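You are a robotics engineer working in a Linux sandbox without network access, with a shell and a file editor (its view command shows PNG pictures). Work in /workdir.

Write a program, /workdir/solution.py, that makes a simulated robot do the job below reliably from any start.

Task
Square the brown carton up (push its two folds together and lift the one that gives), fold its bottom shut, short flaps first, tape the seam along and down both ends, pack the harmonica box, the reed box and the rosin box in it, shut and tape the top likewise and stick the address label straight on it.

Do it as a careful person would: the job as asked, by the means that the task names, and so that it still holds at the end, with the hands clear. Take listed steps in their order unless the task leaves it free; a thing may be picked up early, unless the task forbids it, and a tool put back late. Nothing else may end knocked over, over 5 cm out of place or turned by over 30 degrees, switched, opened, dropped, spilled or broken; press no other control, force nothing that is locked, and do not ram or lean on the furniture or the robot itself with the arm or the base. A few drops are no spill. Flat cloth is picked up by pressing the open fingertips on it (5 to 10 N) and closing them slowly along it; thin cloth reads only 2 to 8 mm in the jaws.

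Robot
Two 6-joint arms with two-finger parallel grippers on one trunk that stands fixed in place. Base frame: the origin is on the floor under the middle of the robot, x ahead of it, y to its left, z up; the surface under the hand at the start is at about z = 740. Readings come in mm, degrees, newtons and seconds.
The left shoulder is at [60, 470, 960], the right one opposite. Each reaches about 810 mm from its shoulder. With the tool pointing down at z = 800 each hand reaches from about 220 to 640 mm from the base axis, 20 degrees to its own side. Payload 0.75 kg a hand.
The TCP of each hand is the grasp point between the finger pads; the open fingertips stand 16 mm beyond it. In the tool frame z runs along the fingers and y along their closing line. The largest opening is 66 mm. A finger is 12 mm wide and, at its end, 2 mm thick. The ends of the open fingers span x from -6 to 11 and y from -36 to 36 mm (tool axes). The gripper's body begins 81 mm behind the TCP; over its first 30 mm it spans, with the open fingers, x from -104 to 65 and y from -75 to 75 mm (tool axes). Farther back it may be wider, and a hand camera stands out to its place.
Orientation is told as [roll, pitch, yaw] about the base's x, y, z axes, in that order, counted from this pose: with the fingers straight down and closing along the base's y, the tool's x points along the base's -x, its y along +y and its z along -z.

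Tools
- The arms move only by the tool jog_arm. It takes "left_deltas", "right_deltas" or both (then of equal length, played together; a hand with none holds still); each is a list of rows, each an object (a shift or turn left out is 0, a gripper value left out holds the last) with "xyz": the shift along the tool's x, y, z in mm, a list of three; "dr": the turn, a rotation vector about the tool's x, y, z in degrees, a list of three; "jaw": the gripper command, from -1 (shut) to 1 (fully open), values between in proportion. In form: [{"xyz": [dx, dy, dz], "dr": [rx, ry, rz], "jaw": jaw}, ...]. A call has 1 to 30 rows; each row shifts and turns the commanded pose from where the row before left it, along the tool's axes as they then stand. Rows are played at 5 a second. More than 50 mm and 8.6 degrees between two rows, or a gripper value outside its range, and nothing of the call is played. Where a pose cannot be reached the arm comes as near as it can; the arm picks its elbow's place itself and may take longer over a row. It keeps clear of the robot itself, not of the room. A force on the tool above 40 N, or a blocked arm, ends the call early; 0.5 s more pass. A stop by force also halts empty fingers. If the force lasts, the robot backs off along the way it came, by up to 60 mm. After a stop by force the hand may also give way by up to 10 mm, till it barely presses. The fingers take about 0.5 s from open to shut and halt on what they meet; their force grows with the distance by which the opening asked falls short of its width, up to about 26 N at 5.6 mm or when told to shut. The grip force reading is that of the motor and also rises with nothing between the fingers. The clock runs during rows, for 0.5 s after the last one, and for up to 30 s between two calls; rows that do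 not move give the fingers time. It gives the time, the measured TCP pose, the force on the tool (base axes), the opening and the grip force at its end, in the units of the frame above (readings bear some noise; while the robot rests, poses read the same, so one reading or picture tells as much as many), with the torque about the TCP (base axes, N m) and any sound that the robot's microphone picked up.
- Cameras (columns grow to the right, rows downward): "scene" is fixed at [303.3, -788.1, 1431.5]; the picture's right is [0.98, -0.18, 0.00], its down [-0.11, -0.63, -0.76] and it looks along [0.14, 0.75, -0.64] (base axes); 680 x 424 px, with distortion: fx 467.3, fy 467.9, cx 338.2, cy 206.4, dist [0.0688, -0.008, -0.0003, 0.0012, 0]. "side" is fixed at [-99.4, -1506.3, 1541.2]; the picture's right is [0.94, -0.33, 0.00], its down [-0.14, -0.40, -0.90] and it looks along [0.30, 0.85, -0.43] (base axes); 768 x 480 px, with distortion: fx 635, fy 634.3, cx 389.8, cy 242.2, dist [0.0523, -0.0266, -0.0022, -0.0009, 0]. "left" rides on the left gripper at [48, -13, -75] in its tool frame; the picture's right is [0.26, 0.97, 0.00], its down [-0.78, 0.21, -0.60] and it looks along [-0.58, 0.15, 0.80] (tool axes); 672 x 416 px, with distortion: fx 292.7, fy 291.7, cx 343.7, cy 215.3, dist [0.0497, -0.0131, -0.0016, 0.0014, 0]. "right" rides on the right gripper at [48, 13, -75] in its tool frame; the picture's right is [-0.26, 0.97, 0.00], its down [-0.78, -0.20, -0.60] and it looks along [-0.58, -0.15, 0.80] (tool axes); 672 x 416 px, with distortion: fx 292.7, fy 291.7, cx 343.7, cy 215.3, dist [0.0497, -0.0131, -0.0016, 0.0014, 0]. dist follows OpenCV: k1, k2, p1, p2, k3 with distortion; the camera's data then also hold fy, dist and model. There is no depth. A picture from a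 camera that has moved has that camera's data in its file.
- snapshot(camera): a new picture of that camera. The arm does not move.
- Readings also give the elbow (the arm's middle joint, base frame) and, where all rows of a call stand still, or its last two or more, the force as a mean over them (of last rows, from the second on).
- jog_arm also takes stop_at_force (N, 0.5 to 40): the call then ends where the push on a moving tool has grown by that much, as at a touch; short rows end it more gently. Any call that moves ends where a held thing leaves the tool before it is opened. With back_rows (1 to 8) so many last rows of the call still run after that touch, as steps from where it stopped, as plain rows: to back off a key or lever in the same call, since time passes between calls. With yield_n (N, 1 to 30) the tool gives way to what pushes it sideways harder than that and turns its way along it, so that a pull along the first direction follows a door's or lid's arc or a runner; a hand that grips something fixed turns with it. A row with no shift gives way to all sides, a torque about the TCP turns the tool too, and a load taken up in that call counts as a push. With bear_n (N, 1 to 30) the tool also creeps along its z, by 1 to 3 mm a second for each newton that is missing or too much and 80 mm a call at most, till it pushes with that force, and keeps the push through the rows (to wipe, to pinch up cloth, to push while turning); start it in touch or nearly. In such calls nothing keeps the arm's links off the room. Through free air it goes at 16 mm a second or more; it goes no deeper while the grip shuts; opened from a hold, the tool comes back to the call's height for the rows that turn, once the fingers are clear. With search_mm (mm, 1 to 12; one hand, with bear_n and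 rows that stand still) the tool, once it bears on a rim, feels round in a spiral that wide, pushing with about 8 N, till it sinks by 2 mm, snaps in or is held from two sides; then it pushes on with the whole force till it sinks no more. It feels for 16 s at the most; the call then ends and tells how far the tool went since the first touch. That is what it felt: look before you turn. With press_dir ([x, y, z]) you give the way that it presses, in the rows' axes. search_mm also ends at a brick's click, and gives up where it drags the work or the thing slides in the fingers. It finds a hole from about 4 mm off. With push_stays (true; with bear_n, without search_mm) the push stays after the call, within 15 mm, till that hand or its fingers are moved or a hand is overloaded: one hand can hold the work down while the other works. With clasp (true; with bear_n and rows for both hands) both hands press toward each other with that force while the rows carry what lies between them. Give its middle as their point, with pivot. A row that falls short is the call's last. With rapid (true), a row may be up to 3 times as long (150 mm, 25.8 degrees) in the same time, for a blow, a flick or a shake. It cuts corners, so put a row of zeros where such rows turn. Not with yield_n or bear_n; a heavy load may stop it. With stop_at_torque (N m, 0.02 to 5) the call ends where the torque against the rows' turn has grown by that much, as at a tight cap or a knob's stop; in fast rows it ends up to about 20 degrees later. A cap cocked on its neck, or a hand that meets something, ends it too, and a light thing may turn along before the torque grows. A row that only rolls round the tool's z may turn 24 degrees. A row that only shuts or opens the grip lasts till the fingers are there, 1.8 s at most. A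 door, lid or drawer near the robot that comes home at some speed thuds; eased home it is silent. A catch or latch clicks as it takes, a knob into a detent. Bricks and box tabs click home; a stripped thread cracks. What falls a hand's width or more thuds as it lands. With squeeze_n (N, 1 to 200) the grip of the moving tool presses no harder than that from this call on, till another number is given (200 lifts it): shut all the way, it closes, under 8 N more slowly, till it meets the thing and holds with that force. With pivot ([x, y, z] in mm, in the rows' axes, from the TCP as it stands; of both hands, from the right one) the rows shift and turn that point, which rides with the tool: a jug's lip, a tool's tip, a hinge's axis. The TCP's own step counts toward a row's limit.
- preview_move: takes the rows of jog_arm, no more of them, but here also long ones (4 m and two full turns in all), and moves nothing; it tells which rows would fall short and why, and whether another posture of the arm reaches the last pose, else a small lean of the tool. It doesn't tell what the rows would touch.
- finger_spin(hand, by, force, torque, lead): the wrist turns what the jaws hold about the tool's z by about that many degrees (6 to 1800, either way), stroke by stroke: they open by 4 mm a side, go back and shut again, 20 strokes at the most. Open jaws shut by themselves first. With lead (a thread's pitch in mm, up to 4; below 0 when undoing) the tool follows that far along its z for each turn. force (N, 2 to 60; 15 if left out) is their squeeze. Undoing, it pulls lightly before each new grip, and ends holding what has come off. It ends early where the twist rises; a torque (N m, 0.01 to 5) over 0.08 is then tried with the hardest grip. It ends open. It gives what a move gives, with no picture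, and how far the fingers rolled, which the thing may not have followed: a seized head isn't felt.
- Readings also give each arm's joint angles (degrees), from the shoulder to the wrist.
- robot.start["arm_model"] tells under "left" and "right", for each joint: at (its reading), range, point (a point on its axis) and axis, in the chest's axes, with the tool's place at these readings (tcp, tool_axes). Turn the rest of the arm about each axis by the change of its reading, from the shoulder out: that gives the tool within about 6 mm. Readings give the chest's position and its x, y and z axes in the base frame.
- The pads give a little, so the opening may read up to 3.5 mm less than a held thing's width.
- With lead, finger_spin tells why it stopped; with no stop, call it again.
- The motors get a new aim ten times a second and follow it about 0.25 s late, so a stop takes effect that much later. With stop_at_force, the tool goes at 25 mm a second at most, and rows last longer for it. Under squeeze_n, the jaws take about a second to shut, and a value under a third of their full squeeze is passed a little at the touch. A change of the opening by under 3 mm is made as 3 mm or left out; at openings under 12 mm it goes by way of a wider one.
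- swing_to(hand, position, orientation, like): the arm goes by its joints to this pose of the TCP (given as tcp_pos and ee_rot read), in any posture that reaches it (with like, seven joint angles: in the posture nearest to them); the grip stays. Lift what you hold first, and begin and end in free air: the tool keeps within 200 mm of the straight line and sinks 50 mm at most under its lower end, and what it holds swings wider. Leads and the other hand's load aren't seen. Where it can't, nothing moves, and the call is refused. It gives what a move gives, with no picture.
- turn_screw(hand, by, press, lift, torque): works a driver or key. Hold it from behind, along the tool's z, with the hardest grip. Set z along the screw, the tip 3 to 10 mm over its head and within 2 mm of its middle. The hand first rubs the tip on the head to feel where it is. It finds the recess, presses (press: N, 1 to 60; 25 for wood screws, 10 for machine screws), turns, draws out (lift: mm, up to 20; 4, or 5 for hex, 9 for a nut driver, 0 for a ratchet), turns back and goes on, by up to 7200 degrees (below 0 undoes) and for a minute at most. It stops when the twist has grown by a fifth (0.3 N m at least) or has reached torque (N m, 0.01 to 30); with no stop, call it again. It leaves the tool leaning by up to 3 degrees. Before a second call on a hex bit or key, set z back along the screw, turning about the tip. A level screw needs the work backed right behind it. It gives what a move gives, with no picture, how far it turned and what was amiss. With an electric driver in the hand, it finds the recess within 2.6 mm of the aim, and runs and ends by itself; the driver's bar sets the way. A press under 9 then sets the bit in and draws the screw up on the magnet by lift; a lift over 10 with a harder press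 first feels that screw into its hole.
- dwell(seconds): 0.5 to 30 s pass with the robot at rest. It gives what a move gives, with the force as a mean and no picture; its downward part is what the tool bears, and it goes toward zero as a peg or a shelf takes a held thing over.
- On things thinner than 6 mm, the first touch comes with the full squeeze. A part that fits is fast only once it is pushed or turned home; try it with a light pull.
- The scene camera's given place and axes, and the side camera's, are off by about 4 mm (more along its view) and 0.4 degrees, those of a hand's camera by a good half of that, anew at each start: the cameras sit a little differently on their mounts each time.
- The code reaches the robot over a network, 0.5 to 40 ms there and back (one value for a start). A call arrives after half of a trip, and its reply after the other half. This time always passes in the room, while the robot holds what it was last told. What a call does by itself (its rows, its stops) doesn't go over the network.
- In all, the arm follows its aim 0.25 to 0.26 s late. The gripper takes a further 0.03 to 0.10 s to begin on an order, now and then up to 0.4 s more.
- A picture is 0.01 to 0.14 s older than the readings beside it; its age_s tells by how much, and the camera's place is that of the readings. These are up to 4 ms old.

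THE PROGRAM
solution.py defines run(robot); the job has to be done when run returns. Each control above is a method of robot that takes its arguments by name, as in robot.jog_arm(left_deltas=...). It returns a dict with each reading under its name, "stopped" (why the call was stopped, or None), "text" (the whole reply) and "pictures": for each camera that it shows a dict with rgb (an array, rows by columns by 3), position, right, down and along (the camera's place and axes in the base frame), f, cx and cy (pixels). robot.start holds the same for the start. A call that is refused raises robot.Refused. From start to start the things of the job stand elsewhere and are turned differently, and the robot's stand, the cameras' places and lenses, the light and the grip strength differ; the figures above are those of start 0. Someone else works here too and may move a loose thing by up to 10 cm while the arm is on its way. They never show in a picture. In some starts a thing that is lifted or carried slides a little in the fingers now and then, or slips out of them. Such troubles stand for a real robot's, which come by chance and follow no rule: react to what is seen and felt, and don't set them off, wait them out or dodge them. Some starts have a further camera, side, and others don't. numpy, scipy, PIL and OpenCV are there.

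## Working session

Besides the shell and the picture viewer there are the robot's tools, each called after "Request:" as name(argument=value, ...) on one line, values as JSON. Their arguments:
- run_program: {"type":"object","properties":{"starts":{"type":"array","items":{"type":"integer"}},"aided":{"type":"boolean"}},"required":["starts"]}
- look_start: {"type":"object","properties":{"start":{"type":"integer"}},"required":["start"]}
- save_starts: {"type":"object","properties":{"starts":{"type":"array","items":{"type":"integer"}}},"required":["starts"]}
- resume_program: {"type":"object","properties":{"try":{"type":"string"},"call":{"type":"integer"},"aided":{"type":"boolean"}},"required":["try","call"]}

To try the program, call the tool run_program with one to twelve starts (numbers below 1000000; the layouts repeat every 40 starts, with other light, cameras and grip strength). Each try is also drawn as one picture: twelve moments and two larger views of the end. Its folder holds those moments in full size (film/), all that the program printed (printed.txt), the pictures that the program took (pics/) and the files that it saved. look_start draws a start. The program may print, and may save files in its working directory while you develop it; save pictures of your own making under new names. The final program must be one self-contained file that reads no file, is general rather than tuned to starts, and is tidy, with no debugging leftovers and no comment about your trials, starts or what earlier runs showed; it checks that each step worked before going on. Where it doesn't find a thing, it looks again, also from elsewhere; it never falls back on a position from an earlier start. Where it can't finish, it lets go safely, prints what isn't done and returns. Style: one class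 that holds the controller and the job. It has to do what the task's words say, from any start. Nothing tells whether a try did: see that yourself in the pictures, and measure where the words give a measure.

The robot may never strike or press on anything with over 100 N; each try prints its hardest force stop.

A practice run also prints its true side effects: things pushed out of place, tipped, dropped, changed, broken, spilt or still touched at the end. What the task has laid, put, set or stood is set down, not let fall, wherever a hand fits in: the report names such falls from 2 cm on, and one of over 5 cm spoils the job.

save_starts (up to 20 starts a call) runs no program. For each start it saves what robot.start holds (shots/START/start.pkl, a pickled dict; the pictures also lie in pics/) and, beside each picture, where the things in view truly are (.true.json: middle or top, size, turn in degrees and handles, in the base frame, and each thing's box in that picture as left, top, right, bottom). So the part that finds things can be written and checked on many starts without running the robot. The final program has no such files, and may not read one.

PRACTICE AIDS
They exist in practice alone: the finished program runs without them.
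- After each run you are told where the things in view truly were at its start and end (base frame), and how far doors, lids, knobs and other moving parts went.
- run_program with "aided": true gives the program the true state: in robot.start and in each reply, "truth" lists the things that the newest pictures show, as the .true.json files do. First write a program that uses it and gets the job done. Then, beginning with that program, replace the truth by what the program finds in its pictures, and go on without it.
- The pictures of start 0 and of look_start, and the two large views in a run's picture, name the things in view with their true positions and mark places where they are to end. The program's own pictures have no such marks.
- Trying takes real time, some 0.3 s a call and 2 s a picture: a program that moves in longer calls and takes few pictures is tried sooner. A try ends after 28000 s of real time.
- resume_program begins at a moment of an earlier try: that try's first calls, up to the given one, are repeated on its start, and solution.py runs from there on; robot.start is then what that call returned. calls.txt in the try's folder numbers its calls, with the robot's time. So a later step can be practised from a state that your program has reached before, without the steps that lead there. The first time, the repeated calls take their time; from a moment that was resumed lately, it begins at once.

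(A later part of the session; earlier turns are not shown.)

```bash
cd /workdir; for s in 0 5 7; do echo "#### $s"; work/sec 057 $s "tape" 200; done
```

```text
#### 0

== s10 #364 t=683 09:31 tape the bottom
 chosen ('left', (35, 0)) ('right', (25, 0)) score 26
 case28/2 carton upturn (379,-127,-51) [39.4 90.2 40. 88. ] err [-3. 1.2 0.3] [-1. -0. -0. 2.] a0.83 tilt 90 
near #373 L p[ 333 -55 1045] e[-1 -1 2] F[-3 7 -2] g66.1 R p[ 401 -200 951] e[11 -2 11] F[8 1 6] g0 | [323, -177, 876] -48 90 bbf=40 fbf=85 ftf=2 lbf=89 ltf=0 lw=88 rbf=90 rtf=0 rw=88
both #376 L p[327 -64 948] e[ 8 -12 41] F[ 1 0 20] g65.5 R p[ 393 -196 947] e[3 1 7] F[2 1 2] g0 | [321, -178, 876] -48 90 bbf=90 fbf=90 ftf=3 lbf=90 ltf=0 lw=87 rbf=90 rtf=0 rw=87
held #378 L p[327 -64 948] e[ 8 -12 41] F[ 1 -1 20] g65.5 R p[ 391 -196 1000] e[1 1 0] F[-1 0 -4] g0 | [321, -178, 876] -48 90 bbf=90 fbf=90 ftf=3 lbf=90 ltf=0 lw=88 rbf=90 rtf=0 rw=88
 chosen ('right', ()) score 13
 case29/3 gun (417,-587,22) err [-3.8 1.1 0.1] a0.70 tilt 0 
 case30/3 gun (417,-587,22) err [-3.6 0.5 0.2] a0.75 tilt 0 
lifted #396 L p[327 -64 948] e[ 8 -12 41] F[ 0 0 21] g65.5 R p[ 384 -617 917] e[-1 -1 1] F[ 0 0 -9] g21.6 | [321, -178, 876] -48 90 bbf=90 fbf=90 ftf=3 lbf=90 ltf=0 lw=88 rbf=90 rw=88 ('blue ', [417, 
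 case31/2 carton upturn (385,-120,-48) [90.3 90.1 90.3 90. ] err [-2. -1.4 -1.3] [-0. -0. -0. 0.] a0.74 tilt 90 
 taping score 14.42959009668456
before #406 L p[327 -64 948] e[ 8 -12 41] F[ 1 -1 21] g65.5 R p[ 510 -268 1058] e[-1 -2 1] F[-6 -3 -7] g21.6 | [321, -178, 876] -48 90 bbf=90 fbf=90 ftf=3 lbf=90 ltf=0 lw=87 rbf=90 rw=87 ('blue ', [52
on #408 L p[327 -64 948] e[ 8 -12 41] F[ 0 1 22] g65.5 R p[ 489 -240 1060] e[ 9 -13 1] F[ 6 -1 -4] g21.8 | [321, -178, 876] -48 90 bbf=90 fbf=90 ftf=3 lbf=90 ltf=0 lw=87 rbf=90 rw=87 ('blue ', [508, -
 roller [128.8 1. -46.7]
half #411 L p[327 -64 948] e[ 8 -12 41] F[ 1 0 22] g65.5 R p[ 392 -127 1125] e[ 3 -1 15] F[-1 -6 1] g21.6 | [321, -178, 876] -48 90 bbf=90 fbf=90 ftf=3 lbf=90 ltf=0 lw=87 rbf=90 rw=87 ('blue ', [414, 
 roller [ 9.1 1.9 15. ]
 chosen ('left', (-45, 60, 180)) score 31
second #419 L p[420 -63 939] e[ 2 -10 36] F[-1 -1 18] g0 R p[ 217 81 1007] e[-12 4 5] F[-3 4 -1] g22.4 | [323, -176, 876] -48 90 bbf=90 fbf=53 ftf=1 lbf=90 ltf=0 lw=87 rbf=90 rw=87 ('blue ', [251, 48,
 roller [-129.2 0.6 -45.1]
 chosen ('right', ()) score 17
down #429 L p[440 -48 984] e[ 1 -1 2] F[ 1 -1 -2] g0 R p[ 387 -618 771] e[ 1 -1 4] F[-3 4 3] g21.8 | [319, -179, 876] -48 90 bbf=53 fbf=53 lbf=88 ltf=0 lw=87 rbf=90 rtf=0 rw=87 ('blue ', [422, -588, 7
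 chosen ('left', (-47.07454594661989, 35, 470, -90)) score 32
 chosen ('right', (32.368180664127074, 35, 470, 90)) score 31
 case32/4 carton upturn (383,-121,-48) [53.3 90.1 53.4 88.9] err [-3.4 -0.1 -0.4] [-0. -0. -1. 1.] a0.71 tilt 90 
 TROUBLE the flaps have sprung open
 chosen ('left', (-46.570284538305934, 35, 470, -90)) score 34
 chosen ('right', (32.47447650578919, 35, 470, 90)) score 34
 case33/4 carton upturn (383,-121,-48) [53.3 90.1 53.4 88.9] err [-3.5 -0. -0.4] [-0. -0. -1. 1.] a0.72 tilt 90 
== s11 #449 t=834 09:35 tape the bottom
 chosen ('left', (35, 0)) ('right', (25, 0)) score 31
 case34/2 carton upturn (383,-121,-48) [53.3 90.1 53.4 88.9] err [-2.7 -0.3 -1.2] [-1. -0. 11. 1.] a0.71 tilt 90 BAD
near #458 L p[ 334 -50 1040] e[-1 1 -3] F[-2 5 -1] g66.1 R p[ 407 -192 950] e[ 3 -1 5] F[ 2 -2 7] g0 | [329, -172, 876] -47 90 bbf=53 fbf=86 ftf=0 lbf=89 ltf=0 lw=87 rbf=90 rtf=0 rw=87
both #461 L p[325 -61 948] e[ 4 -12 40] F[ 0 1 19] g65.8 R p[ 407 -192 947] e[ 3 -1 3] F[2 0 6] g0 | [329, -173, 876] -47 90 bbf=90 fbf=90 ftf=0 lbf=90 ltf=0 lw=87 rbf=90 rtf=0 rw=87
held #463 L p[324 -61 948] e[ 4 -12 40] F[ 0 1 20] g65.8 R p[ 404 -190 1001] e[ 0 1 -4] F[ 0 -1 -4] g0 | [329, -173, 876] -47 90 bbf=90 fbf=90 ftf=0 lbf=90 ltf=0 lw=87 rbf=90 rtf=0 rw=87
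 chosen ('right', ()) score 13
 case35/3 gun (421,-588,21) err [-4.4 1.1 0.8] a0.67 tilt 0 
 case36/3 gun (421,-588,21) err [-4.2 0.6 0.7] a0.71 tilt 0 
lifted #481 L p[324 -61 948] e[ 4 -12 40] F[-1 0 20] g65.8 R p[ 388 -617 916] e[0 0 0] F[ 0 1 -10] g21.6 | [329, -173, 876] -47 90 bbf=90 fbf=90 ftf=0 lbf=90 ltf=0 lw=87 rbf=90 rw=87 ('blue ', [421, -
 case37/2 carton upturn (392,-114,-47) [90.3 90.1 90.3 90. ] err [-3.5 -0.5 -0.7] [-0. -0. -0. 0.] a0.83 tilt 90 
 taping score 14.892109614371286
before #491 L p[324 -61 948] e[ 4 -12 40] F[ 1 0 21] g65.8 R p[ 520 -253 1060] e[1 2 2] F[ 6 2 -2] g21.6 | [329, -173, 876] -47 90 bbf=90 fbf=90 lbf=90 ltf=0 lw=87 rbf=90 rtf=0 rw=87 ('blue ', [539, -
on #493 L p[324 -61 948] e[ 4 -12 40] F[ 0 2 20] g65.8 R p[ 496 -229 1059] e[ 8 -14 1] F[ 9 -2 -3] g22.1 | [329, -173, 876] -47 90 bbf=90 fbf=90 lbf=90 lw=87 rbf=90 rtf=0 rw=87 ('blue ', [515, -245, 1
 roller [129.3 -0.7 -47.4]
half #496 L p[324 -61 948] e[ 4 -12 40] F[ 0 0 21] g65.8 R p[ 396 -120 1124] e[ 3 -3 16] F[-2 -6 0] g21.8 | [328, -173, 876] -47 90 bbf=90 fbf=90 lbf=90 lw=87 rbf=90 rtf=0 rw=87 ('blue ', [420, -139, 
 roller [11.6 0.6 15.6]
 chosen ('left', (-45, 60, 180)) score 31
second #505 L p[425 -53 939] e[ 3 -8 35] F[-1 2 17] g0 R p[ 215 82 1005] e[-13 3 6] F[-3 3 -1] g22.7 | [328, -173, 876] -47 90 bbf=90 fbf=53 ftf=0 lbf=90 lw=87 rbf=90 rtf=0 rw=87 ('blue ', [251, 51, 9
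 roller [-128.2 0.8 -44.5]
 chosen ('right', ()) score 18
down #515 L p[442 -39 983] e[0 0 2] F[ 2 -2 -3] g0 R p[ 390 -620 772] e[ 1 -3 2] F[-3 2 2] g21.8 | [326, -175, 876] -47 90 bbf=53 fbf=53 lbf=88 lw=87 rbf=90 rtf=0 rw=87 ('blue ', [425, -590, 772], 22,
 chosen ('left', (-46.571618016813694, 35, 470, -90)) score 32
 chosen ('right', (32.488080473030195, 35, 470, 90)) score 31
 case38/4 carton upturn (389,-116,-47) [53.3 90.1 53.4 88.9] err [-3.9 1. -0.1] [-0. -0. -1. 1.] a0.69 tilt 90 
 TROUBLE the flaps have sprung open
 chosen ('left', (-45.90498275990608, 35, 470, -90)) score 34
 chosen ('right', (32.4898636925127, 35, 470, 90)) score 34
 case39/4 carton upturn (389,-116,-47) [53.3 90.1 53.4 88.9] err [-4.4 0.5 -0. ] [-0. -0. -2. 1.] a0.69 tilt 90 
== s12 #535 t=987 09:39 tape the bottom
 chosen ('left', (35, 0)) ('right', (25, 0)) score 31
 case40/2 carton upturn (389,-116,-47) [53.3 90.1 53.4 88.9] err [-3.3 0.4 -1.2] [-1. -0. 12. 1.] a0.71 tilt 90 BAD
near #544 L p[ 337 -45 1042] e[-1 1 -1] F[0 2 2] g65.8 R p[ 414 -186 950] e[4 0 5] F[2 0 6] g0 | [337, -169, 876] -45 90 bbf=53 fbf=86 ftf=0 lbf=89 ltf=0 lw=87 rbf=90 rtf=0 rw=87
both #547 L p[330 -56 947] e[ 6 -12 40] F[ 1 -3 20] g65.5 R p[ 412 -186 947] e[2 0 2] F[3 0 3] g0 | [336, -169, 876] -45 90 bbf=90 fbf=90 ftf=0 lbf=90 ltf=0 lw=87 rbf=90 rtf=0 rw=87
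held #549 L p[330 -56 947] e[ 6 -12 40] F[ 1 -3 23] g65.5 R p[ 409 -185 1002] e[-1 1 -3] F[ 0 -1 -5] g0 | [336, -169, 876] -45 90 bbf=90 fbf=90 ftf=0 lbf=90 ltf=0 lw=87 rbf=90 rtf=0 rw=87
 chosen ('right', ()) score 13
 case41/3 gun (425,-591,22) err [-4.2 0.8 0.6] a0.65 tilt 0 
 case42/3 gun (425,-591,22) err [-4. -0.1 0.3] a0.72 tilt 0 
lifted #567 L p[330 -56 947] e[ 6 -12 40] F[ 0 0 23] g65.5 R p[ 392 -621 916] e[ 0 -1 0] F[ 0 1 -10] g21.6 | [336, -169, 876] -45 90 bbf=90 fbf=90 ftf=0 lbf=90 ltf=0 lw=87 rbf=90 rw=87 ('blue ', [425,
 case43/2 carton upturn (397,-108,-45) [90.3 90. 90.3 90. ] err [-2.6 -0.8 -1.4] [-0. 0. -0. 0.] a0.80 tilt 90 
 taping score 15.302805351840322
before #577 L p[329 -56 947] e[ 6 -12 40] F[-1 3 20] g65.5 R p[ 529 -248 1059] e[ 0 -2 0] F[-8 -3 -6] g21.6 | [336, -169, 876] -45 90 bbf=90 fbf=90 ftf=0 lbf=90 ltf=0 lw=87 rbf=90 rw=87 ('blue ', [548
on #579 L p[329 -56 947] e[ 6 -12 40] F[ 0 3 22] g65.5 R p[ 506 -221 1057] e[ 9 -14 -1] F[11 -1 -2] g22.1 | [336, -169, 876] -45 90 bbf=90 fbf=90 ftf=0 lbf=90 ltf=0 lw=87 rbf=90 rw=87 ('blue ', [526, 
 roller [129.1 0.2 -49.7]
half #582 L p[329 -56 947] e[ 6 -12 40] F[ 0 1 21] g65.5 R p[ 404 -116 1125] e[ 3 -4 17] F[-1 -4 3] g21.6 | [336, -169, 876] -45 90 bbf=90 fbf=90 ftf=0 lbf=90 ltf=0 lw=87 rbf=90 rw=87 ('blue ', [426, 
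 roller [11.2 1.1 16.4]
 chosen ('left', (-45, 50, 0)) score 31
 SOUND #587 heard: snap
second #590 L p[429 -51 946] e[ 3 -8 38] F[-2 2 18] g0 R p[ 218 83 1004] e[-13 3 3] F[-3 4 -2] g22.7 | [335, -170, 876] -45 90 bbf=90 fbf=90 lbf=90 ltf=0 lw=87 rbf=90 rtf=0 rw=87 ('blue ', [254, 52, 9
 roller [-127. -0.4 -46. ]
 chosen ('right', ()) score 18
down #600 L p[447 -36 990] e[ 1 -1 4] F[ 1 -1 -1] g0 R p[ 394 -617 769] e[-1 1 2] F[-4 3 3] g21.8 | [335, -170, 876] -45 90 bbf=90 fbf=90 lbf=90 ltf=0 lw=87 rbf=90 rw=87 ('blue ', [430, -587, 770], 22
 chosen ('left', (-75.95759530942767, 48, 470, 0)) score 32
 chosen ('right', (32.488948857049586, 35, 470, 90)) score 31
 case44/4 carton upturn (396,-109,-45) [90.2 90.4 90.3 90.1] err [-3.5 -1.2 -0.8] [-0. -0. -0. -0.] a0.76 tilt 90 
 chosen ('left', (-70.82519602528663, 40, 300, 0)) score 34
 tape left top [41.1 41.6] [42.1 43.1]
 tape left end [45.3 46. ] [46.8 47.5]
 chosen ('right', (109.17480397471337, 55, 300, -90)) score 32
 tape right top [47.7 74.1] [42.4 43.5]
 tape right end [49.4 50.5] [49.9 51.5]
#### 5

== s10 #303 t=608 09:29 tape the bottom
 chosen ('left', (35, 0)) ('right', (25, 0)) score 26
 case22/2 carton upturn (370,-132,-51) [39.2 87.2 40. 87.1] err [-1.1 0.8 -1. ] [ 0. 3. -1. 3.] a0.91 tilt 90 
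near #312 L p[ 328 -61 1046] e[ 0 -1 3] F[-2 2 2] g65.9 R p[ 392 -205 949] e[5 0 9] F[ 2 -1 10] g0 | [315, -179, 876] -50 90 bbf=40 btf=2 fbf=85 ftf=0 lbf=89 lw=89 rbf=89 rw=89
both #315 L p[320 -67 947] e[ 7 -11 40] F[-1 3 18] g65.9 R p[ 391 -205 946] e[4 0 5] F[2 0 7] g0 | [313, -180, 876] -50 90 bbf=90 fbf=90 ftf=1 lbf=90 lw=89 rbf=90 rw=89
held #317 L p[319 -68 947] e[ 6 -11 40] F[-1 2 19] g65.9 R p[ 384 -207 1000] e[-3 -2 -1] F[ 0 -1 -3] g0 | [312, -181, 876] -50 90 bbf=90 btf=0 fbf=90 ftf=1 lbf=90 lw=89 rbf=90 rw=89
 chosen ('right', ()) score 13
 case23/3 gun (428,-682,15) err [-2.5 2.2 0.9] a0.71 tilt 0 
 case24/3 gun (428,-682,15) err [-2.5 1.8 1.3] a0.65 tilt 0 
lifted #333 L p[319 -68 947] e[ 6 -11 40] F[ 1 0 21] g65.9 R p[ 394 -704 915] e[ 0 3 -1] F[ 0 1 -10] g22 | [312, -181, 876] -50 90 bbf=90 btf=0 fbf=90 ftf=1 lbf=90 lw=89 rbf=90 ('blue ', [426, -679, 9
 case25/2 carton upturn (378,-125,-50) [90.3 90. 90.3 90. ] err [-1.5 1.9 -0.4] [-0. 0. -0. 0.] a0.93 tilt 90 
 TROUBLE the carton has moved
 chosen ('right', ()) score 21
down #343 L p[ 302 -50 1009] e[-3 -1 0] F[ 1 -1 -3] g65.9 R p[ 396 -707 771] e[2 0 4] F[-3 3 2] g22 | [303, -172, 876] -50 90 bbf=53 fbf=53 ftf=1 lbf=87 lw=89 rbf=87 rw=89 ('blue ', [430, -681, 772], 
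 chosen ('left', (-47.84900918097414, 48, 470, -45)) score 33
 chosen ('right', (32.53451546463898, 35, 470, 90)) score 30
 case26/4 carton upturn (369,-116,-50) [53.4 87.8 53.4 87.8] err [-2.2 0.5 -0.7] [37. 2. 37. 2.] a0.72 tilt 90 BAD
== s11 #354 t=682 09:31 tape the bottom
 chosen ('left', (35, 0)) ('right', (25, 0)) score 31
 case27/2 carton upturn (369,-116,-50) [53.4 87.8 53.4 87.8] err [-1.7 1.5 -0.8] [-0. 0. -0. 0.] a0.89 tilt 90 
near #363 L p[ 328 -45 1044] e[1 0 1] F[-3 6 -2] g65.9 R p[ 394 -188 949] e[1 0 5] F[1 0 7] g0 | [313, -166, 876] -49 90 bbf=53 btf=2 fbf=86 lbf=89 lw=89 rbf=89 rw=89
both #366 L p[316 -53 947] e[ 5 -11 39] F[ 0 1 19] g65.9 R p[ 393 -188 946] e[ 0 -1 2] F[1 0 4] g0 | [311, -167, 876] -49 90 bbf=90 fbf=90 ftf=0 lbf=90 lw=89 rbf=90 rw=89
held #368 L p[316 -53 947] e[ 5 -11 39] F[ 0 1 20] g65.9 R p[ 391 -188 1002] e[-2 -1 -2] F[-1 0 -4] g0 | [311, -167, 876] -49 90 bbf=90 btf=1 fbf=90 ftf=0 lbf=90 lw=89 rbf=90 rw=89
 chosen ('right', ()) score 13
 case28/3 gun (429,-681,16) err [-2.7 2.6 0.4] a0.70 tilt 0 
 case29/3 gun (429,-681,16) err [-2.2 2.2 0.6] a0.65 tilt 0 
lifted #385 L p[316 -53 947] e[ 5 -11 39] F[ 0 1 21] g65.9 R p[ 395 -701 916] e[0 4 0] F[ 0 1 -9] g22 | [311, -167, 876] -49 90 bbf=90 btf=1 fbf=90 ftf=0 lbf=90 lw=89 rbf=90 ('blue ', [427, -676, 915]
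 case30/2 carton upturn (376,-110,-49) [90.3 90. 90.3 90. ] err [-1.9 1.4 -0.4] [-0. 0. -0. 0.] a0.92 tilt 90 
 taping score 11.448453934834042
before #395 L p[316 -54 947] e[ 4 -11 39] F[ 0 1 22] g65.9 R p[ 500 -253 1055] e[0 1 0] F[ 6 2 -1] g22 | [311, -167, 876] -49 90 bbf=90 fbf=90 ftf=0 lbf=90 lw=89 rbf=90 rw=89 ('blue ', [511, -268, 101
on #397 L p[316 -54 947] e[ 4 -11 39] F[ 0 1 22] g65.9 R p[ 481 -227 1060] e[ 10 -13 0] F[11 1 -2] g22 | [311, -167, 876] -49 90 bbf=90 fbf=90 ftf=0 lbf=90 lw=89 rbf=90 rw=89 ('blue ', [492, -242, 102
 roller [131.2 1.3 -47.8]
half #400 L p[316 -54 947] e[ 5 -11 39] F[ 0 0 21] g65.9 R p[ 384 -112 1125] e[ 4 0 16] F[-3 -6 1] g22 | [311, -167, 876] -49 90 bbf=90 btf=1 fbf=90 ftf=0 lbf=90 lw=89 rbf=90 ('blue ', [397, -130, 109
 roller [10. 2.8 15.1]
 chosen ('left', (-45, 50, 0)) score 31
second #408 L p[411 -53 947] e[ 2 -9 38] F[-1 0 20] g0 R p[ 211 97 1003] e[-10 6 2] F[-4 4 -3] g22 | [311, -167, 876] -49 90 bbf=90 btf=1 fbf=53 lbf=90 lw=89 rbf=90 rw=89 ('blue ', [235, 64, 991], -41
 roller [-127.5 3.3 -46.5]
 chosen ('right', ()) score 17
down #418 L p[431 -39 990] e[ 1 -1 3] F[ 1 -1 -1] g0 R p[ 397 -710 771] e[-1 -2 3] F[-4 2 2] g22 | [311, -167, 876] -49 90 bbf=53 btf=2 fbf=53 lbf=87 lw=89 rbf=87 rw=89 ('blue ', [433, -684, 772], 16,
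 chosen ('left', (-77.17623920919914, 48, 470, 0)) score 32
 chosen ('right', (33.82301340697809, 35, 470, 90)) score 30
 case31/4 carton upturn (376,-110,-49) [53.3 87.9 53.4 87.9] err [-2.1 0.9 -0.2] [ 0. -0. -1. -0.] a0.84 tilt 90 
 TROUBLE the flaps have sprung open
 chosen ('left', (-76.51258683876765, 48, 470, 0)) score 33
 chosen ('right', (33.93486599146265, 35, 470, 90)) score 34
 case32/4 carton upturn (376,-110,-49) [53.3 87.9 53.4 87.9] err [-2.1 0.9 -0.3] [ 0. -0. -1. -0.] a0.86 tilt 90 
== s12 #438 t=834 09:35 tape the bottom
 chosen ('left', (35, 0)) ('right', (25, 0)) score 31
 case33/2 carton upturn (376,-110,-49) [53.3 87.9 53.4 87.9] err [-1.5 1.8 -0.5] [ 0. -0. -0. -0.] a0.86 tilt 90 
near #447 L p[ 330 -37 1041] e[ 0 1 -2] F[0 1 2] g65.9 R p[ 401 -180 948] e[ 5 -1 5] F[5 2 6] g0 | [320, -162, 876] -47 90 bbf=53 btf=2 fbf=87 ftf=0 lbf=89 lw=89 rbf=89 rw=89
both #450 L p[320 -48 947] e[ 4 -12 38] F[-1 0 20] g65.5 R p[ 398 -180 946] e[ 2 -1 3] F[3 2 2] g0 | [320, -162, 876] -47 90 bbf=90 fbf=90 ftf=0 lbf=90 lw=89 rbf=90 rw=89
held #452 L p[320 -48 947] e[ 4 -12 38] F[ 0 1 20] g65.5 R p[ 395 -179 1000] e[-1 0 -4] F[ 0 -1 -5] g0 | [320, -162, 876] -47 90 bbf=90 btf=2 fbf=90 ftf=0 lbf=90 lw=89 rbf=90 rw=89
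 chosen ('right', ()) score 13
 case34/3 gun (432,-684,15) err [-2.2 2.8 0.7] a0.71 tilt 0 
 case35/3 gun (432,-684,15) err [-1.9 2.5 1. ] a0.63 tilt 0 
lifted #469 L p[319 -48 947] e[ 4 -12 38] F[ 1 -1 21] g65.5 R p[ 396 -705 916] e[-2 2 0] F[ 0 0 -10] g22 | [320, -162, 876] -47 90 bbf=90 btf=2 fbf=90 ftf=0 lbf=90 lw=89 rbf=90 ('blue ', [429, -681, 9
 case36/2 carton upturn (383,-103,-47) [90.3 90. 90.3 90. ] err [-1.7 0.7 -0.9] [-0. 0. -0. 0.] a0.93 tilt 90 
 taping score 13.350341780616734
before #479 L p[319 -48 947] e[ 4 -12 38] F[ 0 -1 21] g65.5 R p[ 511 -243 1058] e[-1 -2 -1] F[-4 -1 -6] g22 | [320, -162, 876] -47 90 bbf=90 fbf=90 ftf=0 lbf=90 lw=89 rbf=90 rw=89 ('blue ', [521, -258
on #481 L p[319 -48 947] e[ 4 -12 38] F[ 0 -1 22] g65.5 R p[ 493 -218 1058] e[ 12 -15 -1] F[ 7 -1 -3] g22 | [320, -162, 876] -47 90 bbf=90 fbf=90 ftf=0 lbf=90 lw=89 rbf=90 rw=89 ('blue ', [503, -234, 
< truncated lines 156-310 >
...R p[ 391 -206 1001] e[-1 -1 0] F[ 1 -1 -4] g0 | [315, -180, 876] -48 90 bbf=90 btf=1 fbf=90 ftf=1 lbf=90 lw=89 rbf=90 rw=89
 chosen ('right', ()) score 13
 case21/3 gun (562,-650,22) err [1.1 2.4 0.6] a0.76 tilt 0 
 case22/3 gun (562,-650,22) err [0.9 2.2 0.7] a0.77 tilt 0 
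lifted #316 L p[316 -72 947] e[ 2 -13 41] F[ 2 0 22] g65.9 R p[ 534 -677 913] e[ 0 0 -3] F[ 1 0 -10] g21.7 | [315, -180, 876] -48 90 bbf=90 btf=0 fbf=90 ftf=1 lbf=90 lw=89 rbf=90 ('blue ', [560, -648,
 case23/2 carton upturn (379,-122,-48) [90.3 90. 90.3 90. ] err [ 1.9 -0.9 0.3] [-0. 0. -0. 0.] a0.90 tilt 90 
 TROUBLE the carton has moved
 chosen ('right', ()) score 22
down #326 L p[ 300 -56 1011] e[-1 -2 1] F[ 0 0 -3] g66 R p[ 537 -679 771] e[3 1 5] F[-5 4 1] g21.7 | [299, -171, 876] -49 90 bbf=53 fbf=53 ftf=0 lbf=87 lw=89 rbf=89 rw=89 ('blue ', [563, -649, 772], 2
 chosen ('left', (-47.65321639197047, 48, 470, -45)) score 33
 chosen ('right', (32.32114081204906, 35, 470, 90)) score 31
 case24/4 carton upturn (364,-114,-49) [53.3 89. 53.4 87.9] err [2.1 0.2 0.3] [37. 1. 37. 2.] a0.73 tilt 90 BAD
== s11 #336 t=657 09:30 tape the bottom
 chosen ('left', (35, 0)) ('right', (25, 0)) score 31
 case25/2 carton upturn (364,-114,-49) [53.3 89. 53.4 87.9] err [ 2.3 -0.5 0.3] [1. 0. 0. 0.] a0.85 tilt 90 
near #345 L p[ 322 -44 1045] e[2 0 2] F[-2 4 -1] g66 R p[ 390 -184 948] e[-1 6 4] F[2 5 6] g0 | [311, -166, 877] -47 90 bbf=53 btf=2 fbf=90 ftf=0 lbf=89 lw=89 rbf=89 rw=89
both #348 L p[311 -53 947] e[ 5 -12 39] F[-1 4 19] g65.9 R p[ 390 -185 948] e[-1 5 3] F[2 5 5] g0 | [310, -167, 876] -47 90 bbf=90 fbf=90 ftf=0 lbf=90 lw=90 rbf=90 rw=90
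held #350 L p[310 -53 947] e[ 5 -12 39] F[ 0 4 19] g65.9 R p[ 393 -192 1004] e[ 1 -2 -1] F[ 0 0 -4] g0 | [310, -167, 876] -47 90 bbf=90 btf=1 fbf=90 ftf=0 lbf=90 lw=90 rbf=90 rw=90
 chosen ('right', ()) score 13
 case26/3 gun (564,-651,23) err [1.7 2.6 0.6] a0.78 tilt 0 
 case27/3 gun (564,-651,23) err [1.7 2.2 0.6] a0.73 tilt 0 
lifted #368 L p[310 -53 947] e[ 4 -12 39] F[ 0 2 20] g65.9 R p[ 537 -679 914] e[-1 0 -2] F[ 0 0 -9] g21.7 | [310, -167, 876] -47 90 bbf=90 btf=1 fbf=90 ftf=0 lbf=90 lw=90 rbf=90 ('blue ', [562, -649, 
 case28/2 carton upturn (373,-108,-47) [90.3 90. 90.3 90. ] err [ 2.2 -0.1 -0. ] [-0. 0. -0. 0.] a0.91 tilt 90 
 TROUBLE the carton has moved
 chosen ('right', ()) score 22
down #378 L p[ 295 -38 1011] e[ 0 -2 1] F[ 1 -2 -3] g66 R p[ 540 -683 770] e[2 0 4] F[-6 4 1] g21.7 | [304, -158, 876] -44 90 bbf=53 fbf=53 ftf=0 lbf=87 lw=89 rbf=88 rw=89 ('blue ', [566, -653, 772], 
 chosen ('left', (-47.47223464758919, 48, 470, -45)) score 33
 chosen ('right', (34.45508418067587, 35, 470, 90)) score 31
 case29/4 carton upturn (364,-96,-44) [53.4 88.9 53.4 87.8] err [ 2.7 -0.9 -0.3] [37. 1. 37. 2.] a0.72 tilt 90 BAD
== s13 #407 t=757 09:32 tape the bottom
 chosen ('left', (35, 0)) ('right', (25, 0)) score 31
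 case32/2 carton upturn (378,-134,-50) [52.9 88.9 53.4 87.8] err [ 2.7 -0.9 0.1] [ 2. 0. -0. 0.] a0.81 tilt 90 
near #416 L p[ 339 -64 1041] e[ 1 0 -2] F[ 0 -2 3] g66 R p[ 404 -205 948] e[-1 7 6] F[2 4 6] g0 | [322, -185, 876] -48 90 bbf=53 btf=1 fbf=89 ftf=0 lbf=89 lw=89 rbf=89 rw=89
both #419 L p[328 -73 947] e[ 5 -11 41] F[ 1 1 19] g66 R p[ 403 -205 948] e[-2 6 5] F[2 3 5] g0 | [322, -186, 876] -48 90 bbf=90 fbf=90 ftf=1 lbf=90 lw=89 rbf=90 rw=89
held #421 L p[328 -73 947] e[ 5 -12 41] F[ 1 2 19] g66 R p[ 404 -209 1002] e[-1 2 0] F[-1 0 -5] g0 | [321, -186, 876] -48 90 bbf=90 btf=0 fbf=90 ftf=1 lbf=90 lw=89 rbf=90 rw=89
 chosen ('right', ()) score 13
 case33/3 gun (565,-653,23) err [1.5 2.2 0.8] a0.79 tilt 0 
 case34/3 gun (565,-653,23) err [1.8 2. 0.9] a0.76 tilt 0 
lifted #438 L p[328 -73 947] e[ 4 -11 41] F[ 1 0 20] g66 R p[ 538 -681 913] e[ 0 0 -3] F[-1 0 -9] g21.8 | [321, -186, 876] -48 90 bbf=90 btf=0 fbf=90 ftf=1 lbf=90 lw=89 rbf=90 ('blue ', [565, -650, 91
 case35/2 carton upturn (385,-128,-48) [90.3 90. 90.3 90. ] err [ 2.5 -0.7 -0.1] [-0. 0. -0. 0.] a0.84 tilt 90 
 taping score 12.659289441227997
before #448 L p[328 -73 947] e[ 4 -12 41] F[ 0 2 20] g66 R p[ 515 -266 1061] e[-2 1 -2] F[ 3 -1 -6] g21.8 | [321, -186, 876] -48 90 bbf=90 fbf=90 ftf=1 lbf=90 lw=89 rbf=90 rw=89 ('blue ', [526, -279, 
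on #450 L p[328 -73 947] e[ 4 -11 41] F[ 0 2 21] g66 R p[ 496 -245 1061] e[ 9 -14 1] F[11 -1 -4] g21.9 | [321, -186, 876] -48 90 bbf=90 fbf=90 ftf=1 lbf=90 lw=89 rbf=90 rw=89 ('blue ', [507, -258, 102
 roller [129.7 0.5 -47.2]
half #453 L p[328 -73 947] e[ 4 -12 41] F[ 1 0 21] g66 R p[ 396 -133 1126] e[ 3 -2 17] F[-2 -5 2] g21.7 | [321, -186, 876] -48 90 bbf=90 btf=0 fbf=90 ftf=1 lbf=90 lw=89 rbf=90 ('blue ', [411, -149, 10
 roller [ 8.7 1.9 16.4]
 chosen ('left', (-45, 60, 180)) score 31
second #462 L p[425 -67 939] e[ 3 -8 37] F[-2 2 17] g0 R p[ 214 72 1005] e[-14 5 4] F[-3 5 -1] g22 | [322, -186, 876] -48 90 bbf=90 btf=0 fbf=53 lbf=90 lw=89 rbf=90 rw=89 ('blue ', [241, 41, 993], -39
 roller [-131. -1.1 -46. ]
 chosen ('right', ()) score 18
down #472 L p[442 -53 981] e[ 1 0 -1] F[ 2 -2 -2] g0 R p[ 539 -688 770] e[ 2 -3 6] F[-6 4 2] g21.7 | [319, -188, 876] -48 90 bbf=53 btf=-1 fbf=53 lbf=87 lw=89 rbf=89 rw=89 ('blue ', [567, -657, 771], 
 chosen ('left', (-47.051168712612075, 35, 470, -90)) score 32
 chosen ('right', (31.1856768143739, 35, 470, 90)) score 31
 case36/4 carton upturn (383,-130,-48) [53.3 89.2 53.4 87.7] err [2.9 0. 0.1] [ 1. -0. 1. 0.] a0.81 tilt 90 
 TROUBLE the flaps have sprung open
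 chosen ('left', (-46.457656849153345, 35, 470, -90)) score 34
 chosen ('right', (31.179071846432088, 35, 470, 90)) score 34
 case37/4 carton upturn (383,-130,-48) [53.3 89.2 53.4 87.7] err [2.7 0.3 0.1] [ 1. -0. 0. 0.] a0.84 tilt 90 
== s14 #491 t=906 09:37 tape the bottom
 chosen ('left', (35, 0)) ('right', (25, 0)) score 31
 case38/2 carton upturn (383,-130,-48) [53.3 89.2 53.4 87.7] err [ 2.1 -0.2 -0. ] [ 2. -0. -0. 0.] a0.77 tilt 90 
near #500 L p[ 340 -59 1039] e[-1 1 -3] F[-1 4 0] g65.7 R p[ 413 -200 950] e[3 2 6] F[1 0 5] g0 | [330, -182, 876] -46 90 bbf=53 btf=2 fbf=87 ftf=0 lbf=89 lw=89 rbf=89 rw=89
both #503 L p[330 -70 947] e[ 4 -11 41] F[ 1 0 19] g65.5 R p[ 412 -201 948] e[1 1 4] F[1 0 4] g0 | [330, -182, 876] -46 90 bbf=90 fbf=90 ftf=0 lbf=90 lw=89 rbf=90 rw=89
held #505 L p[330 -70 947] e[ 4 -12 41] F[-1 0 20] g65.5 R p[ 410 -202 1004] e[-1 0 0] F[ 0 -1 -4] g0 | [330, -182, 876] -46 90 bbf=90 btf=1 fbf=90 ftf=0 lbf=90 lw=89 rbf=90 rw=89
 chosen ('right', ()) score 13
 case39/3 gun (567,-657,24) err [1.6 1.9 0.2] a0.74 tilt 0 
 case40/3 gun (567,-657,24) err [1.7 1.7 0.2] a0.77 tilt 0 
lifted #523 L p[330 -70 947] e[ 4 -12 41] F[ 0 1 21] g65.5 R p[ 540 -686 914] e[-1 0 -2] F[ 0 0 -10] g21.7 | [329, -182, 876] -46 90 bbf=90 btf=1 fbf=90 ftf=0 lbf=90 lw=89 rbf=90 ('blue ', [565, -656,
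 case41/2 carton upturn (391,-122,-46) [90.3 90. 90.3 90. ] err [ 3.3 -1.1 -0.3] [-0. 0. -0. 0.] a0.87 tilt 90 
 taping score 13.99140262239965
before #533 L p[329 -70 947] e[ 4 -12 41] F[ 0 1 22] g65.5 R p[ 527 -258 1062] e[-1 0 -3] F[ 1 0 -9] g21.7 | [329, -182, 876] -46 90 bbf=90 fbf=90 ftf=0 lbf=90 lw=89 rbf=90 rw=89 ('blue ', [536, -272,
on #535 L p[329 -70 947] e[ 4 -12 41] F[ 0 1 22] g65.5 R p[ 506 -236 1061] e[ 9 -16 2] F[10 -2 -2] g21.8 | [329, -182, 876] -46 90 bbf=90 fbf=90 ftf=0 lbf=90 lw=89 rbf=90 rw=89 ('blue ', [515, -251, 1
 roller [131.6 -1. -46.6]
half #538 L p[330 -70 947] e[ 4 -12 41] F[ 0 1 21] g65.5 R p[ 401 -128 1125] e[ 1 -3 16] F[-3 -5 0] g21.7 | [329, -182, 876] -46 90 bbf=90 btf=1 fbf=90 ftf=0 lbf=90 lw=89 rbf=90 ('blue ', [413, -145, 
 roller [ 9. -1.9 15.3]
 chosen ('left', (-45, 60, 180)) score 31
second #547 L p[429 -61 939] e[ 3 -8 37] F[-2 3 17] g0 R p[ 217 72 1005] e[-13 4 5] F[-3 4 0] g22.1 | [330, -182, 876] -46 90 bbf=90 btf=1 fbf=90 lbf=90 lw=89 rbf=90 rw=89 ('blue ', [241, 40, 993], -4
 roller [-129. -0.1 -45.2]
 SOUND #548 heard: snap
 chosen ('right', ()) score 18
down #557 L p[447 -46 982] e[1 0 0] F[ 2 -2 -2] g0 R p[ 543 -691 770] e[ 2 -2 7] F[-7 5 4] g21.7 | [329, -182, 876] -46 90 bbf=90 btf=1 fbf=90 lbf=90 lw=89 rbf=90 rw=89 ('blue ', [570, -660, 772], 24,
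 chosen ('left', (-46.45943208722296, 35, 470, -90)) score 32
 chosen ('right', (31.217936497980844, 35, 470, 90)) score 31
 case42/4 carton upturn (391,-122,-46) [90.2 90. 90.3 90. ] err [ 3.3 -0.6 -0.4] [-0. 0. -0. 0.] a0.84 tilt 90 
 chosen ('left', (-21.35980993312142, 40, 300, -45)) score 33
 tape left top [74. 75.6] [41.7 43.5]
 tape left end [63.6 64.7] [45.7 47.4]
 chosen ('right', (108.64019006687857, 55, 300, -90)) score 32
 tape right top [70.6 71.2] [41.3 42.5]
 tape right end [67.4 68. ] [49.3 50.7]
== s23 #793 t=1456 09:50 tape the top
 chosen ('left', (35, 0)) ('right', (25, 0)) score 21
 case61/2 carton uprigh (373,-136,-51) [39.8 89.7 39.9 89.3] err [ 2. 0.5 -0.1] [-1. 0. -1. 1.] a0.92 tilt 90 
near #802 L p[333 -66 961] e[-1 -3 3] F[-1 2 0] g66 R p[ 400 -207 866] e[7 1 9] F[7 2 8] g0 | [444, -63, 792] -45 90 btf=88 fbf=90 ftf=39 lbf=89 ltf=89 lw=89 rbf=89 rtf=89 rw=89
both #805 L p[325 -73 863] e[ 8 -17 40] F[ 1 -2 20] g65.9 R p[ 398 -207 864] e[5 1 8] F[5 0 7] g0 | [444, -63, 792] -45 90 btf=90 fbf=90 ftf=90 lbf=89 ltf=90 lw=89 rbf=89 rtf=90 rw=89
held #807 L p[325 -73 863] e[ 8 -17 40] F[ 2 -2 22] g65.9 R p[ 391 -208 915] e[-1 0 -1] F[ 0 0 -4] g0 | [444, -63, 792] -45 90 btf=90 fbf=90 ftf=90 lbf=89 ltf=90 lw=89 rbf=89 rtf=90 rw=89
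 chosen ('right', ()) score 13
 case62/3 gun (570,-661,24) err [1.4 2.5 0.2] a0.79 tilt 0 
 case63/3 gun (570,-661,24) err [1.5 2.1 0.3] a0.75 tilt 0 
lifted #823 L p[325 -73 863] e[ 8 -17 40] F[ 1 -1 22] g65.9 R p[ 544 -689 913] e[ 0 0 -3] F[ 1 -1 -9] g21.8 | [444, -63, 792] -45 90 btf=90 fbf=90 ftf=90 ltf=90 lw=89 rbf=89 rtf=90 rw=89 ('blue ', [57
 case64/2 carton uprigh (383,-124,-45) [90.3 90. 90.3 90. ] err [ 1.7 0.5 -0.3] [-0. 0. -0. 0.] a0.95 tilt 90 
 TROUBLE the carton has moved
 chosen ('right', ()) score 22
down #833 L p[309 -53 921] e[-1 1 -4] F[ 0 -2 -2] g66 R p[ 546 -693 771] e[ 3 -1 6] F[-6 4 3] g21.7 | [439, -54, 792] -46 90 btf=53 fbf=90 ftf=53 ltf=89 lw=89 rbf=89 rtf=89 rw=89 ('blue ', [572, -662,
 chosen ('left', (-47.491894716553745, 48, 470, -45)) score 33
 chosen ('right', (46.680221604087244, 35, 470, 90)) score 31
 case65/4 carton uprigh (377,-114,-46) [53.4 89.7 53.4 89.4] err [ 1.9 -0.1 0.5] [37. 0. 37. 1.] a0.75 tilt 90 BAD
== s24 #843 t=1525 09:52 tape the top
 chosen ('left', (35, 0)) ('right', (25, 0)) score 23
 case66/2 carton uprigh (377,-114,-46) [53.4 89.7 53.4 89.4] err [ 2.3 -0.4 0.4] [-1. 0. -1. 0.] a0.94 tilt 90 
near #852 L p[330 -46 960] e[ 1 -1 2] F[-2 6 0] g66 R p[ 407 -184 865] e[ 4 -1 6] F[ 1 -1 8] g0 | [443, -43, 792] -42 90 btf=89 fbf=90 ftf=53 ltf=89 lw=89 rbf=89 rtf=89 rw=89
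both #855 L p[319 -56 863] e[ 6 -17 38] F[ 1 0 22] g65.9 R p[ 406 -184 864] e[ 4 -1 5] F[2 1 5] g0 | [443, -43, 792] -42 90 btf=90 fbf=90 ftf=90 ltf=90 lw=89 rbf=89 rtf=90 rw=89
held #857 L p[319 -56 863] e[ 6 -17 38] F[ 1 1 22] g65.9 R p[ 402 -185 918] e[-1 -2 -2] F[ 0 -1 -4] g0 | [443, -43, 792] -42 90 btf=90 fbf=90 ftf=90 ltf=90 lw=89 rbf=89 rtf=90 rw=89
 chosen ('right', ()) score 13
 case67/3 gun (572,-663,23) err [1. 2. 0.5] a0.76 tilt 0 
 case68/3 gun (572,-663,23) err [1.1 1.9 0.6] a0.74 tilt 0 
lifted #874 L p[319 -56 863] e[ 6 -17 38] F[ 0 1 22] g65.9 R p[ 545 -692 913] e[ 0 0 -3] F[ -1 0 -10] g21.8 | [443, -43, 792] -42 90 btf=90 fbf=90 ftf=90 ltf=90 lw=89 rbf=89 rtf=90 rw=89 ('blue ', [57
 case69/2 carton uprigh (385,-107,-42) [90.3 90. 90.3 90. ] err [ 2.3 0.8 -0.2] [-0. 0. -0. 0.] a0.96 tilt 90 
 TROUBLE the carton has moved
 chosen ('right', ()) score 22
down #884 L p[301 -40 923] e[-2 0 -3] F[ 1 -2 -3] g66 R p[ 545 -691 767] e[ 2 -2 6] F[-5 3 3] g21.8 | [437, -33, 792] -43 90 btf=53 fbf=90 ftf=53 lbf=89 ltf=89 lw=89 rbf=89 rtf=89 rw=89 ('blue ', [572
 chosen ('left', (-46.543651282484305, 48, 470, -45)) score 33
 chosen ('right', (48.3313520435567, 35, 470, 90)) score 31
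 case70/4 carton uprigh (378,-96,-43) [53.4 89.7 53.4 89.3] err [ 2.8 -0.6 0.5] [37. 0. 37. 1.] a0.73 tilt 90 BAD
== s26 #918 t=1625 09:54 tape the top
 chosen ('left', (35, 0)) ('right', (25, 0)) score 22
 case73/2 carton uprigh (380,-137,-49) [53.3 89.7 53.4 89.3] err [ 1.9 0.6 -0.6] [-0. 0. -1. 0.] a0.91 tilt 90 
near #927 L p[337 -67 960] e[-1 -2 2] F[-3 7 -2] g66 R p[ 408 -207 865] e[7 0 7] F[7 3 5] g0 | [448, -67, 792] -45 90 btf=89 fbf=90 ftf=53 lbf=89 ltf=89 lw=89 rbf=89 rtf=89 rw=89
both #930 L p[329 -74 863] e[ 8 -16 41] F[ 1 -2 21] g65.9 R p[ 406 -208 864] e[6 0 5] F[6 2 5] g0 | [448, -67, 792] -45 90 btf=90 fbf=90 ftf=90 lbf=89 ltf=90 lw=89 rbf=89 rtf=90 rw=89
held #932 L p[329 -74 863] e[ 8 -16 41] F[ 1 0 23] g65.9 R p[ 401 -207 917] e[ 0 0 -2] F[ 0 0 -3] g0 | [448, -67, 792] -45 90 btf=90 fbf=90 ftf=90 lbf=89 ltf=90 lw=89 rbf=89 rtf=90 rw=89
 chosen ('right', ()) score 13
 case74/3 gun (572,-662,22) err [1.1 2.5 0.7] a0.77 tilt 0 
 case75/3 gun (572,-662,22) err [0.9 2.1 0.9] a0.75 tilt 0 
lifted #949 L p[329 -74 863] e[ 8 -15 41] F[ 1 1 22] g65.9 R p[ 545 -689 914] e[ 1 1 -2] F[ 0 0 -9] g21.8 | [448, -67, 792] -45 90 btf=90 fbf=90 ftf=90 ltf=90 lw=89 rbf=89 rtf=90 rw=89 ('blue ', [572,
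 case76/2 carton uprigh (387,-128,-45) [90.3 90. 90.3 90. ] err [2.7 0.1 0.7] [-0. 0. -0. 0.] a0.95 tilt 90 
 taping score 11.512453921404997
before #959 L p[329 -74 863] e[ 8 -16 41] F[ 0 0 22] g65.9 R p[ 533 -259 975] e[-3 1 -3] F[-5 -2 -6] g21.8 | [448, -67, 792] -45 90 btf=90 fbf=90 ftf=90 lbf=89 ltf=90 lw=89 rbf=89 rtf=90 rw=89 ('blue 
on #961 L p[329 -74 863] e[ 8 -15 41] F[ 0 1 23] g65.9 R p[ 510 -236 973] e[ 8 -15 -1] F[ 9 -2 -4] g21.9 | [448, -67, 792] -45 90 btf=90 fbf=90 ftf=90 lbf=89 ltf=90 lw=89 rtf=90 rw=89 ('blue ', [517, 
 roller [129.3 -3.5 -50.8]
half #964 L p[329 -74 863] e[ 8 -16 41] F[ 0 0 22] g65.9 R p[ 402 -133 1042] e[ 3 -1 15] F[ 2 -1 4] g21.8 | [448, -67, 792] -45 90 btf=90 fbf=90 ftf=90 lbf=89 ltf=90 lw=89 rtf=90 rw=89 ('blue ', [412,
 roller [ 9.1 -1.5 15.2]
 chosen ('left', (-45, 60, 0)) score 26
second #974 L p[424 -66 860] e[ 8 -10 38] F[-1 1 18] g0 R p[206 61 921] e[-14 4 3] F[-6 5 -1] g22.3 | [448, -67, 792] -45 90 btf=90 fbf=90 ftf=90 lbf=89 ltf=90 lw=89 rtf=90 rw=89 ('blue ', [229, 25, 9
 roller [-129.7 -2.7 -48.4]
 SOUND #975 heard: snap
 chosen ('right', ()) score 18
down #983 L p[440 -50 900] e[2 1 0] F[ 1 -1 -2] g0 R p[ 542 -692 766] e[ 2 -1 5] F[-5 4 3] g21.8 | [448, -67, 792] -45 90 btf=90 fbf=90 ftf=90 lbf=89 ltf=90 lw=89 rtf=90 rw=89 ('blue ', [572, -660, 77
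 chosen ('left', (-47.0719564841075, 48, 470, -45)) score 30
 chosen ('right', (46.08643236111778, 35, 470, 90)) score 31
 case77/4 carton uprigh (387,-128,-45) [90.2 90.4 90.3 90.4] err [ 2.5 -0.1 0.4] [-2. -1. -2. -1.] a0.91 tilt 90 
 chosen ('left', (-44.62493901931617, 40, 300, -45)) score 34
 tape left top [73.9 75.6] [41.2 41.9]
 tape left end [65.9 67. ] [46. 48.5]
 chosen ('right', (90.37506098068383, 55, 300, -90)) score 31
 tape right top [71.9 73.3] [42.2 43.1]
 tape right end [62.8 63.4] [50.3 51.2]
```

```bash
cd /workdir/work; cat src_v2/70_tape.py | sed -n 1,75p; for s in 1 7 13 17; do ./sec 056 $s "tape the bot" 120 | grep -A1 "^on \|^half\|^second" | grep -v "^--" | sed 's/L p.*R p/R p/' | cut -c1-70| tr '\n' ' '; echo; done
```

```text
    # ---- Taping

    def take_gun(self):
        """Takes the gun, which lies on its side, by its handle."""
        grasp = placed(self.things["gun"].frame, GUN_GRASP)
        self.grip({RIGHT: OPENING})
        self.ready(RIGHT, lambda: [shifted(grasp, 80 * UP), grasp], [()], ignore=("gun",), gap=50)
        gun = self.confirm("gun", RIGHT)
        self.places.setdefault("gun", gun)
        grasp = placed(gun, GUN_GRASP)
        self.grip({RIGHT: 50})
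        self.go(RIGHT, shifted(grasp, 35 * UP))
        self.go(RIGHT, grasp, step=8)
        self.settle({RIGHT: grasp})
        self.grip({RIGHT: 0})
        self.check_grip(RIGHT, "gun", 23)
        self.holds[RIGHT], self.on_gun = "gun", seen_from(gun, self.pose(RIGHT))
        self.burden[RIGHT] = 4.5, vec(25, -17, 26)
        self.load[RIGHT] = carried(seen_from(self.on_gun, level(0, 0, 0, 0)), GUN)
        self.go(RIGHT, shifted(grasp, 30 * UP), shifted(grasp, 150 * UP), step=8)
        del self.room["gun"]
        self.show("lifted", ("scene", "right"))

    def rolling(self, top, x, z, pitch, force=(0, 0), y=0):
        """The right hand's pose with the gun's roller at x along the seam and z over the flaps, pushing with force."""
        axes = ry(pitch) @ rx(90)
        pose = placed(placed(top, (vec(x, y, z) - axes @ ROLLER, axes)), self.on_gun)
        return pressing(RIGHT, pose, top[1] @ vec(force[0], 0, force[1]), (ROLLER - self.on_gun[0]) @ self.on_gun[1])

    def tape(self):
        """Holds the flaps shut with the left hand, and tapes up the right end, along the seam and down the left end."""
        self.hold_shut()
        self.take_gun()
        top = self.confirm("carton")
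        end = LENGTH + 11
        first = [(end + 30, -47, 88), (end, -47, 88), (end, -47, 88, (-5, 0)), (end, -5, 88, (-5, 0)), (end, 4, 86, (-2.5, 0)),
                 (end - 7, 15, 84), (LENGTH - 12, 14, 80, (0, -3)), (LENGTH - 25, 14, 80, (0, -6)), (5, 14, 80, (0, -6))]
        second = [(20 - LENGTH, 14, 66, (0, -6)), (-LENGTH - 4, 13, 56, (0, -3)), (-end - 9, 6, 45), (-end - 7, -6, 36),
                  (-end, -10, 32, (5, 0)), (-end, -48, 32, (5, 0))]
        cut = [(-end - 2, -48, 48), (-end - 10, -48, 66), (-end - 60, -40, 70), (-end - 60, 50, 70)]
        first, second, cut = ([self.rolling(top, *step) for step in steps] for steps in (first, second, cut))

        def aside(azimuth, tilt, roll, height=0):
            return placed(top, tip_at((-10, 60 + height / 2, 2 + height), lean(azimuth, tilt, roll)))

        score, path = self.rate(RIGHT, first + second + cut, ("carton",))
        self.note("taping score", score)
        if score < 0:
            raise RuntimeError("the gun doesn't reach along the seam")
        self.travel(RIGHT, path[0])
        self.settle({RIGHT: first[0]})
        self.go(RIGHT, *first[1:3], step=5, hold=2)
        self.show("on"); self.roller(top)
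        self.go(RIGHT, *first[3:], step=6)
        self.show("half"); self.roller(top)
        self.go(LEFT, shifted(self.pose(LEFT), 15 * UP), placed(top, tip_at((-130, 30, 60), lean(-10, 45, 0))), step=10)
        self.grip({LEFT: 0})
        option, q = self.choose(LEFT, lambda *o: [aside(*o, 30), aside(*o)], itertools.product((-45, -60, -75), (50, 60), (0, 180)),
                                ignore=("carton",))
        self.travel(LEFT, q)
        self.go(LEFT, aside(*option), pressing(LEFT, aside(*option), -12 * UP), step=6)
        self.go(RIGHT, *second, step=6)
        self.show("second", ("side",)); self.roller(top)
        for pose in cut:
            self.go(RIGHT, pose, step=10); self.roller(top)
        self.go(LEFT, aside(*option, 50), step=10)
        self.show("free")
        self.put_gun(self.places["gun"])
        self.expect_flaps(90, 90, 90, 90)

    def put_gun(self, gun):
        grasp = placed(gun, self.on_gun)
        self.ready(RIGHT, lambda: [shifted(grasp, 90 * UP), shifted(grasp, 45 * UP)], [()])
        self.go(RIGHT, shifted(grasp, 20 * UP))
on #287 R p[ 468 -246 1061] e[ 8 -13 1] F[10 0 -2] g21.8 | [299, -176,  roller [130.1 0.5 -46.9] [] half #290 R p[ 376 -127 1124] e[ 3 -2 14] F[-2 -6 1] g21.8 | [299, -17  roller [ 9.1 0.2 14.6] [] second #298 R p[ 209 90 1006] e[-13 5 4] F[-2 1 -2] g22.1 | [300, -175  roller [-130.9 0.5 -44.9] [] 
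on #307 R p[ 496 -230 1062] e[ 10 -17 3] F[ 8 -2 -5] g21.9 | [323, -17  roller [133. -0.3 -45.5] [] half #310 R p[ 395 -117 1124] e[ 3 -2 16] F[-3 -6 -1] g21.7 | [323, -1  roller [ 9.7 1.4 15.1] [] second #318 R p[ 217 86 1008] e[-11 4 8] F[-3 3 -1] g21.9 | [323, -170  roller [-128. 2.2 -42.2] [] 
on #309 R p[ 476 -233 1060] e[ 9 -14 1] F[ 9 0 -3] g22 | [307, -166, 8  roller [131.6 0.1 -47.2] [] half #312 R p[ 382 -116 1123] e[ 2 -2 14] F[-1 -5 -1] g21.8 | [307, -1  roller [ 8.8 0.3 14.2] [] second #320 R p[ 214 97 1004] e[-12 4 4] F[-3 7 -2] g22.1 | [307, -166  roller [-127.8 3.5 -45.2] [] 
on #306 R p[ 502 -227 1060] e[ 11 -16 2] F[10 0 -2] g21.8 | [329, -165  roller [132.7 0.8 -46.6] [] half #309 R p[ 403 -113 1123] e[ 3 -2 15] F[-3 -6 -1] g21.8 | [329, -1  roller [10.2 0.2 14.5] [] second #317 R p[ 226 96 1007] e[-14 7 6] F[-3 4 -2] g21.9 | [329, -165  roller [-130.7 1.5 -43.1] [] 
```

```bash
cd /workdir/runs; ls 057_start0 | grep -v "case\|^s[0-9]"; sed -n '400,416p' 057_start0/calls.txt | cut -c1-250
```

```text
__pycache__
calls.txt
film
film.png
job_copy.py
log.txt
pics
printed.txt
solution.py
400 736.8 s jog_arm
401 737.9 s jog_arm
402 738.8 s jog_arm
403 738.8 s snapshot
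404 738.8 s snapshot
405 738.9 s snapshot
406 738.9 s snapshot
407 742.0 s jog_arm
408 742.0 s snapshot
409 748.6 s jog_arm
410 750.5 s jog_arm
411 750.5 s snapshot
412 754.0 s jog_arm
413 755.6 s jog_arm
414 762.0 s jog_arm
415 765.5 s jog_arm
416 772.0 s jog_arm
```

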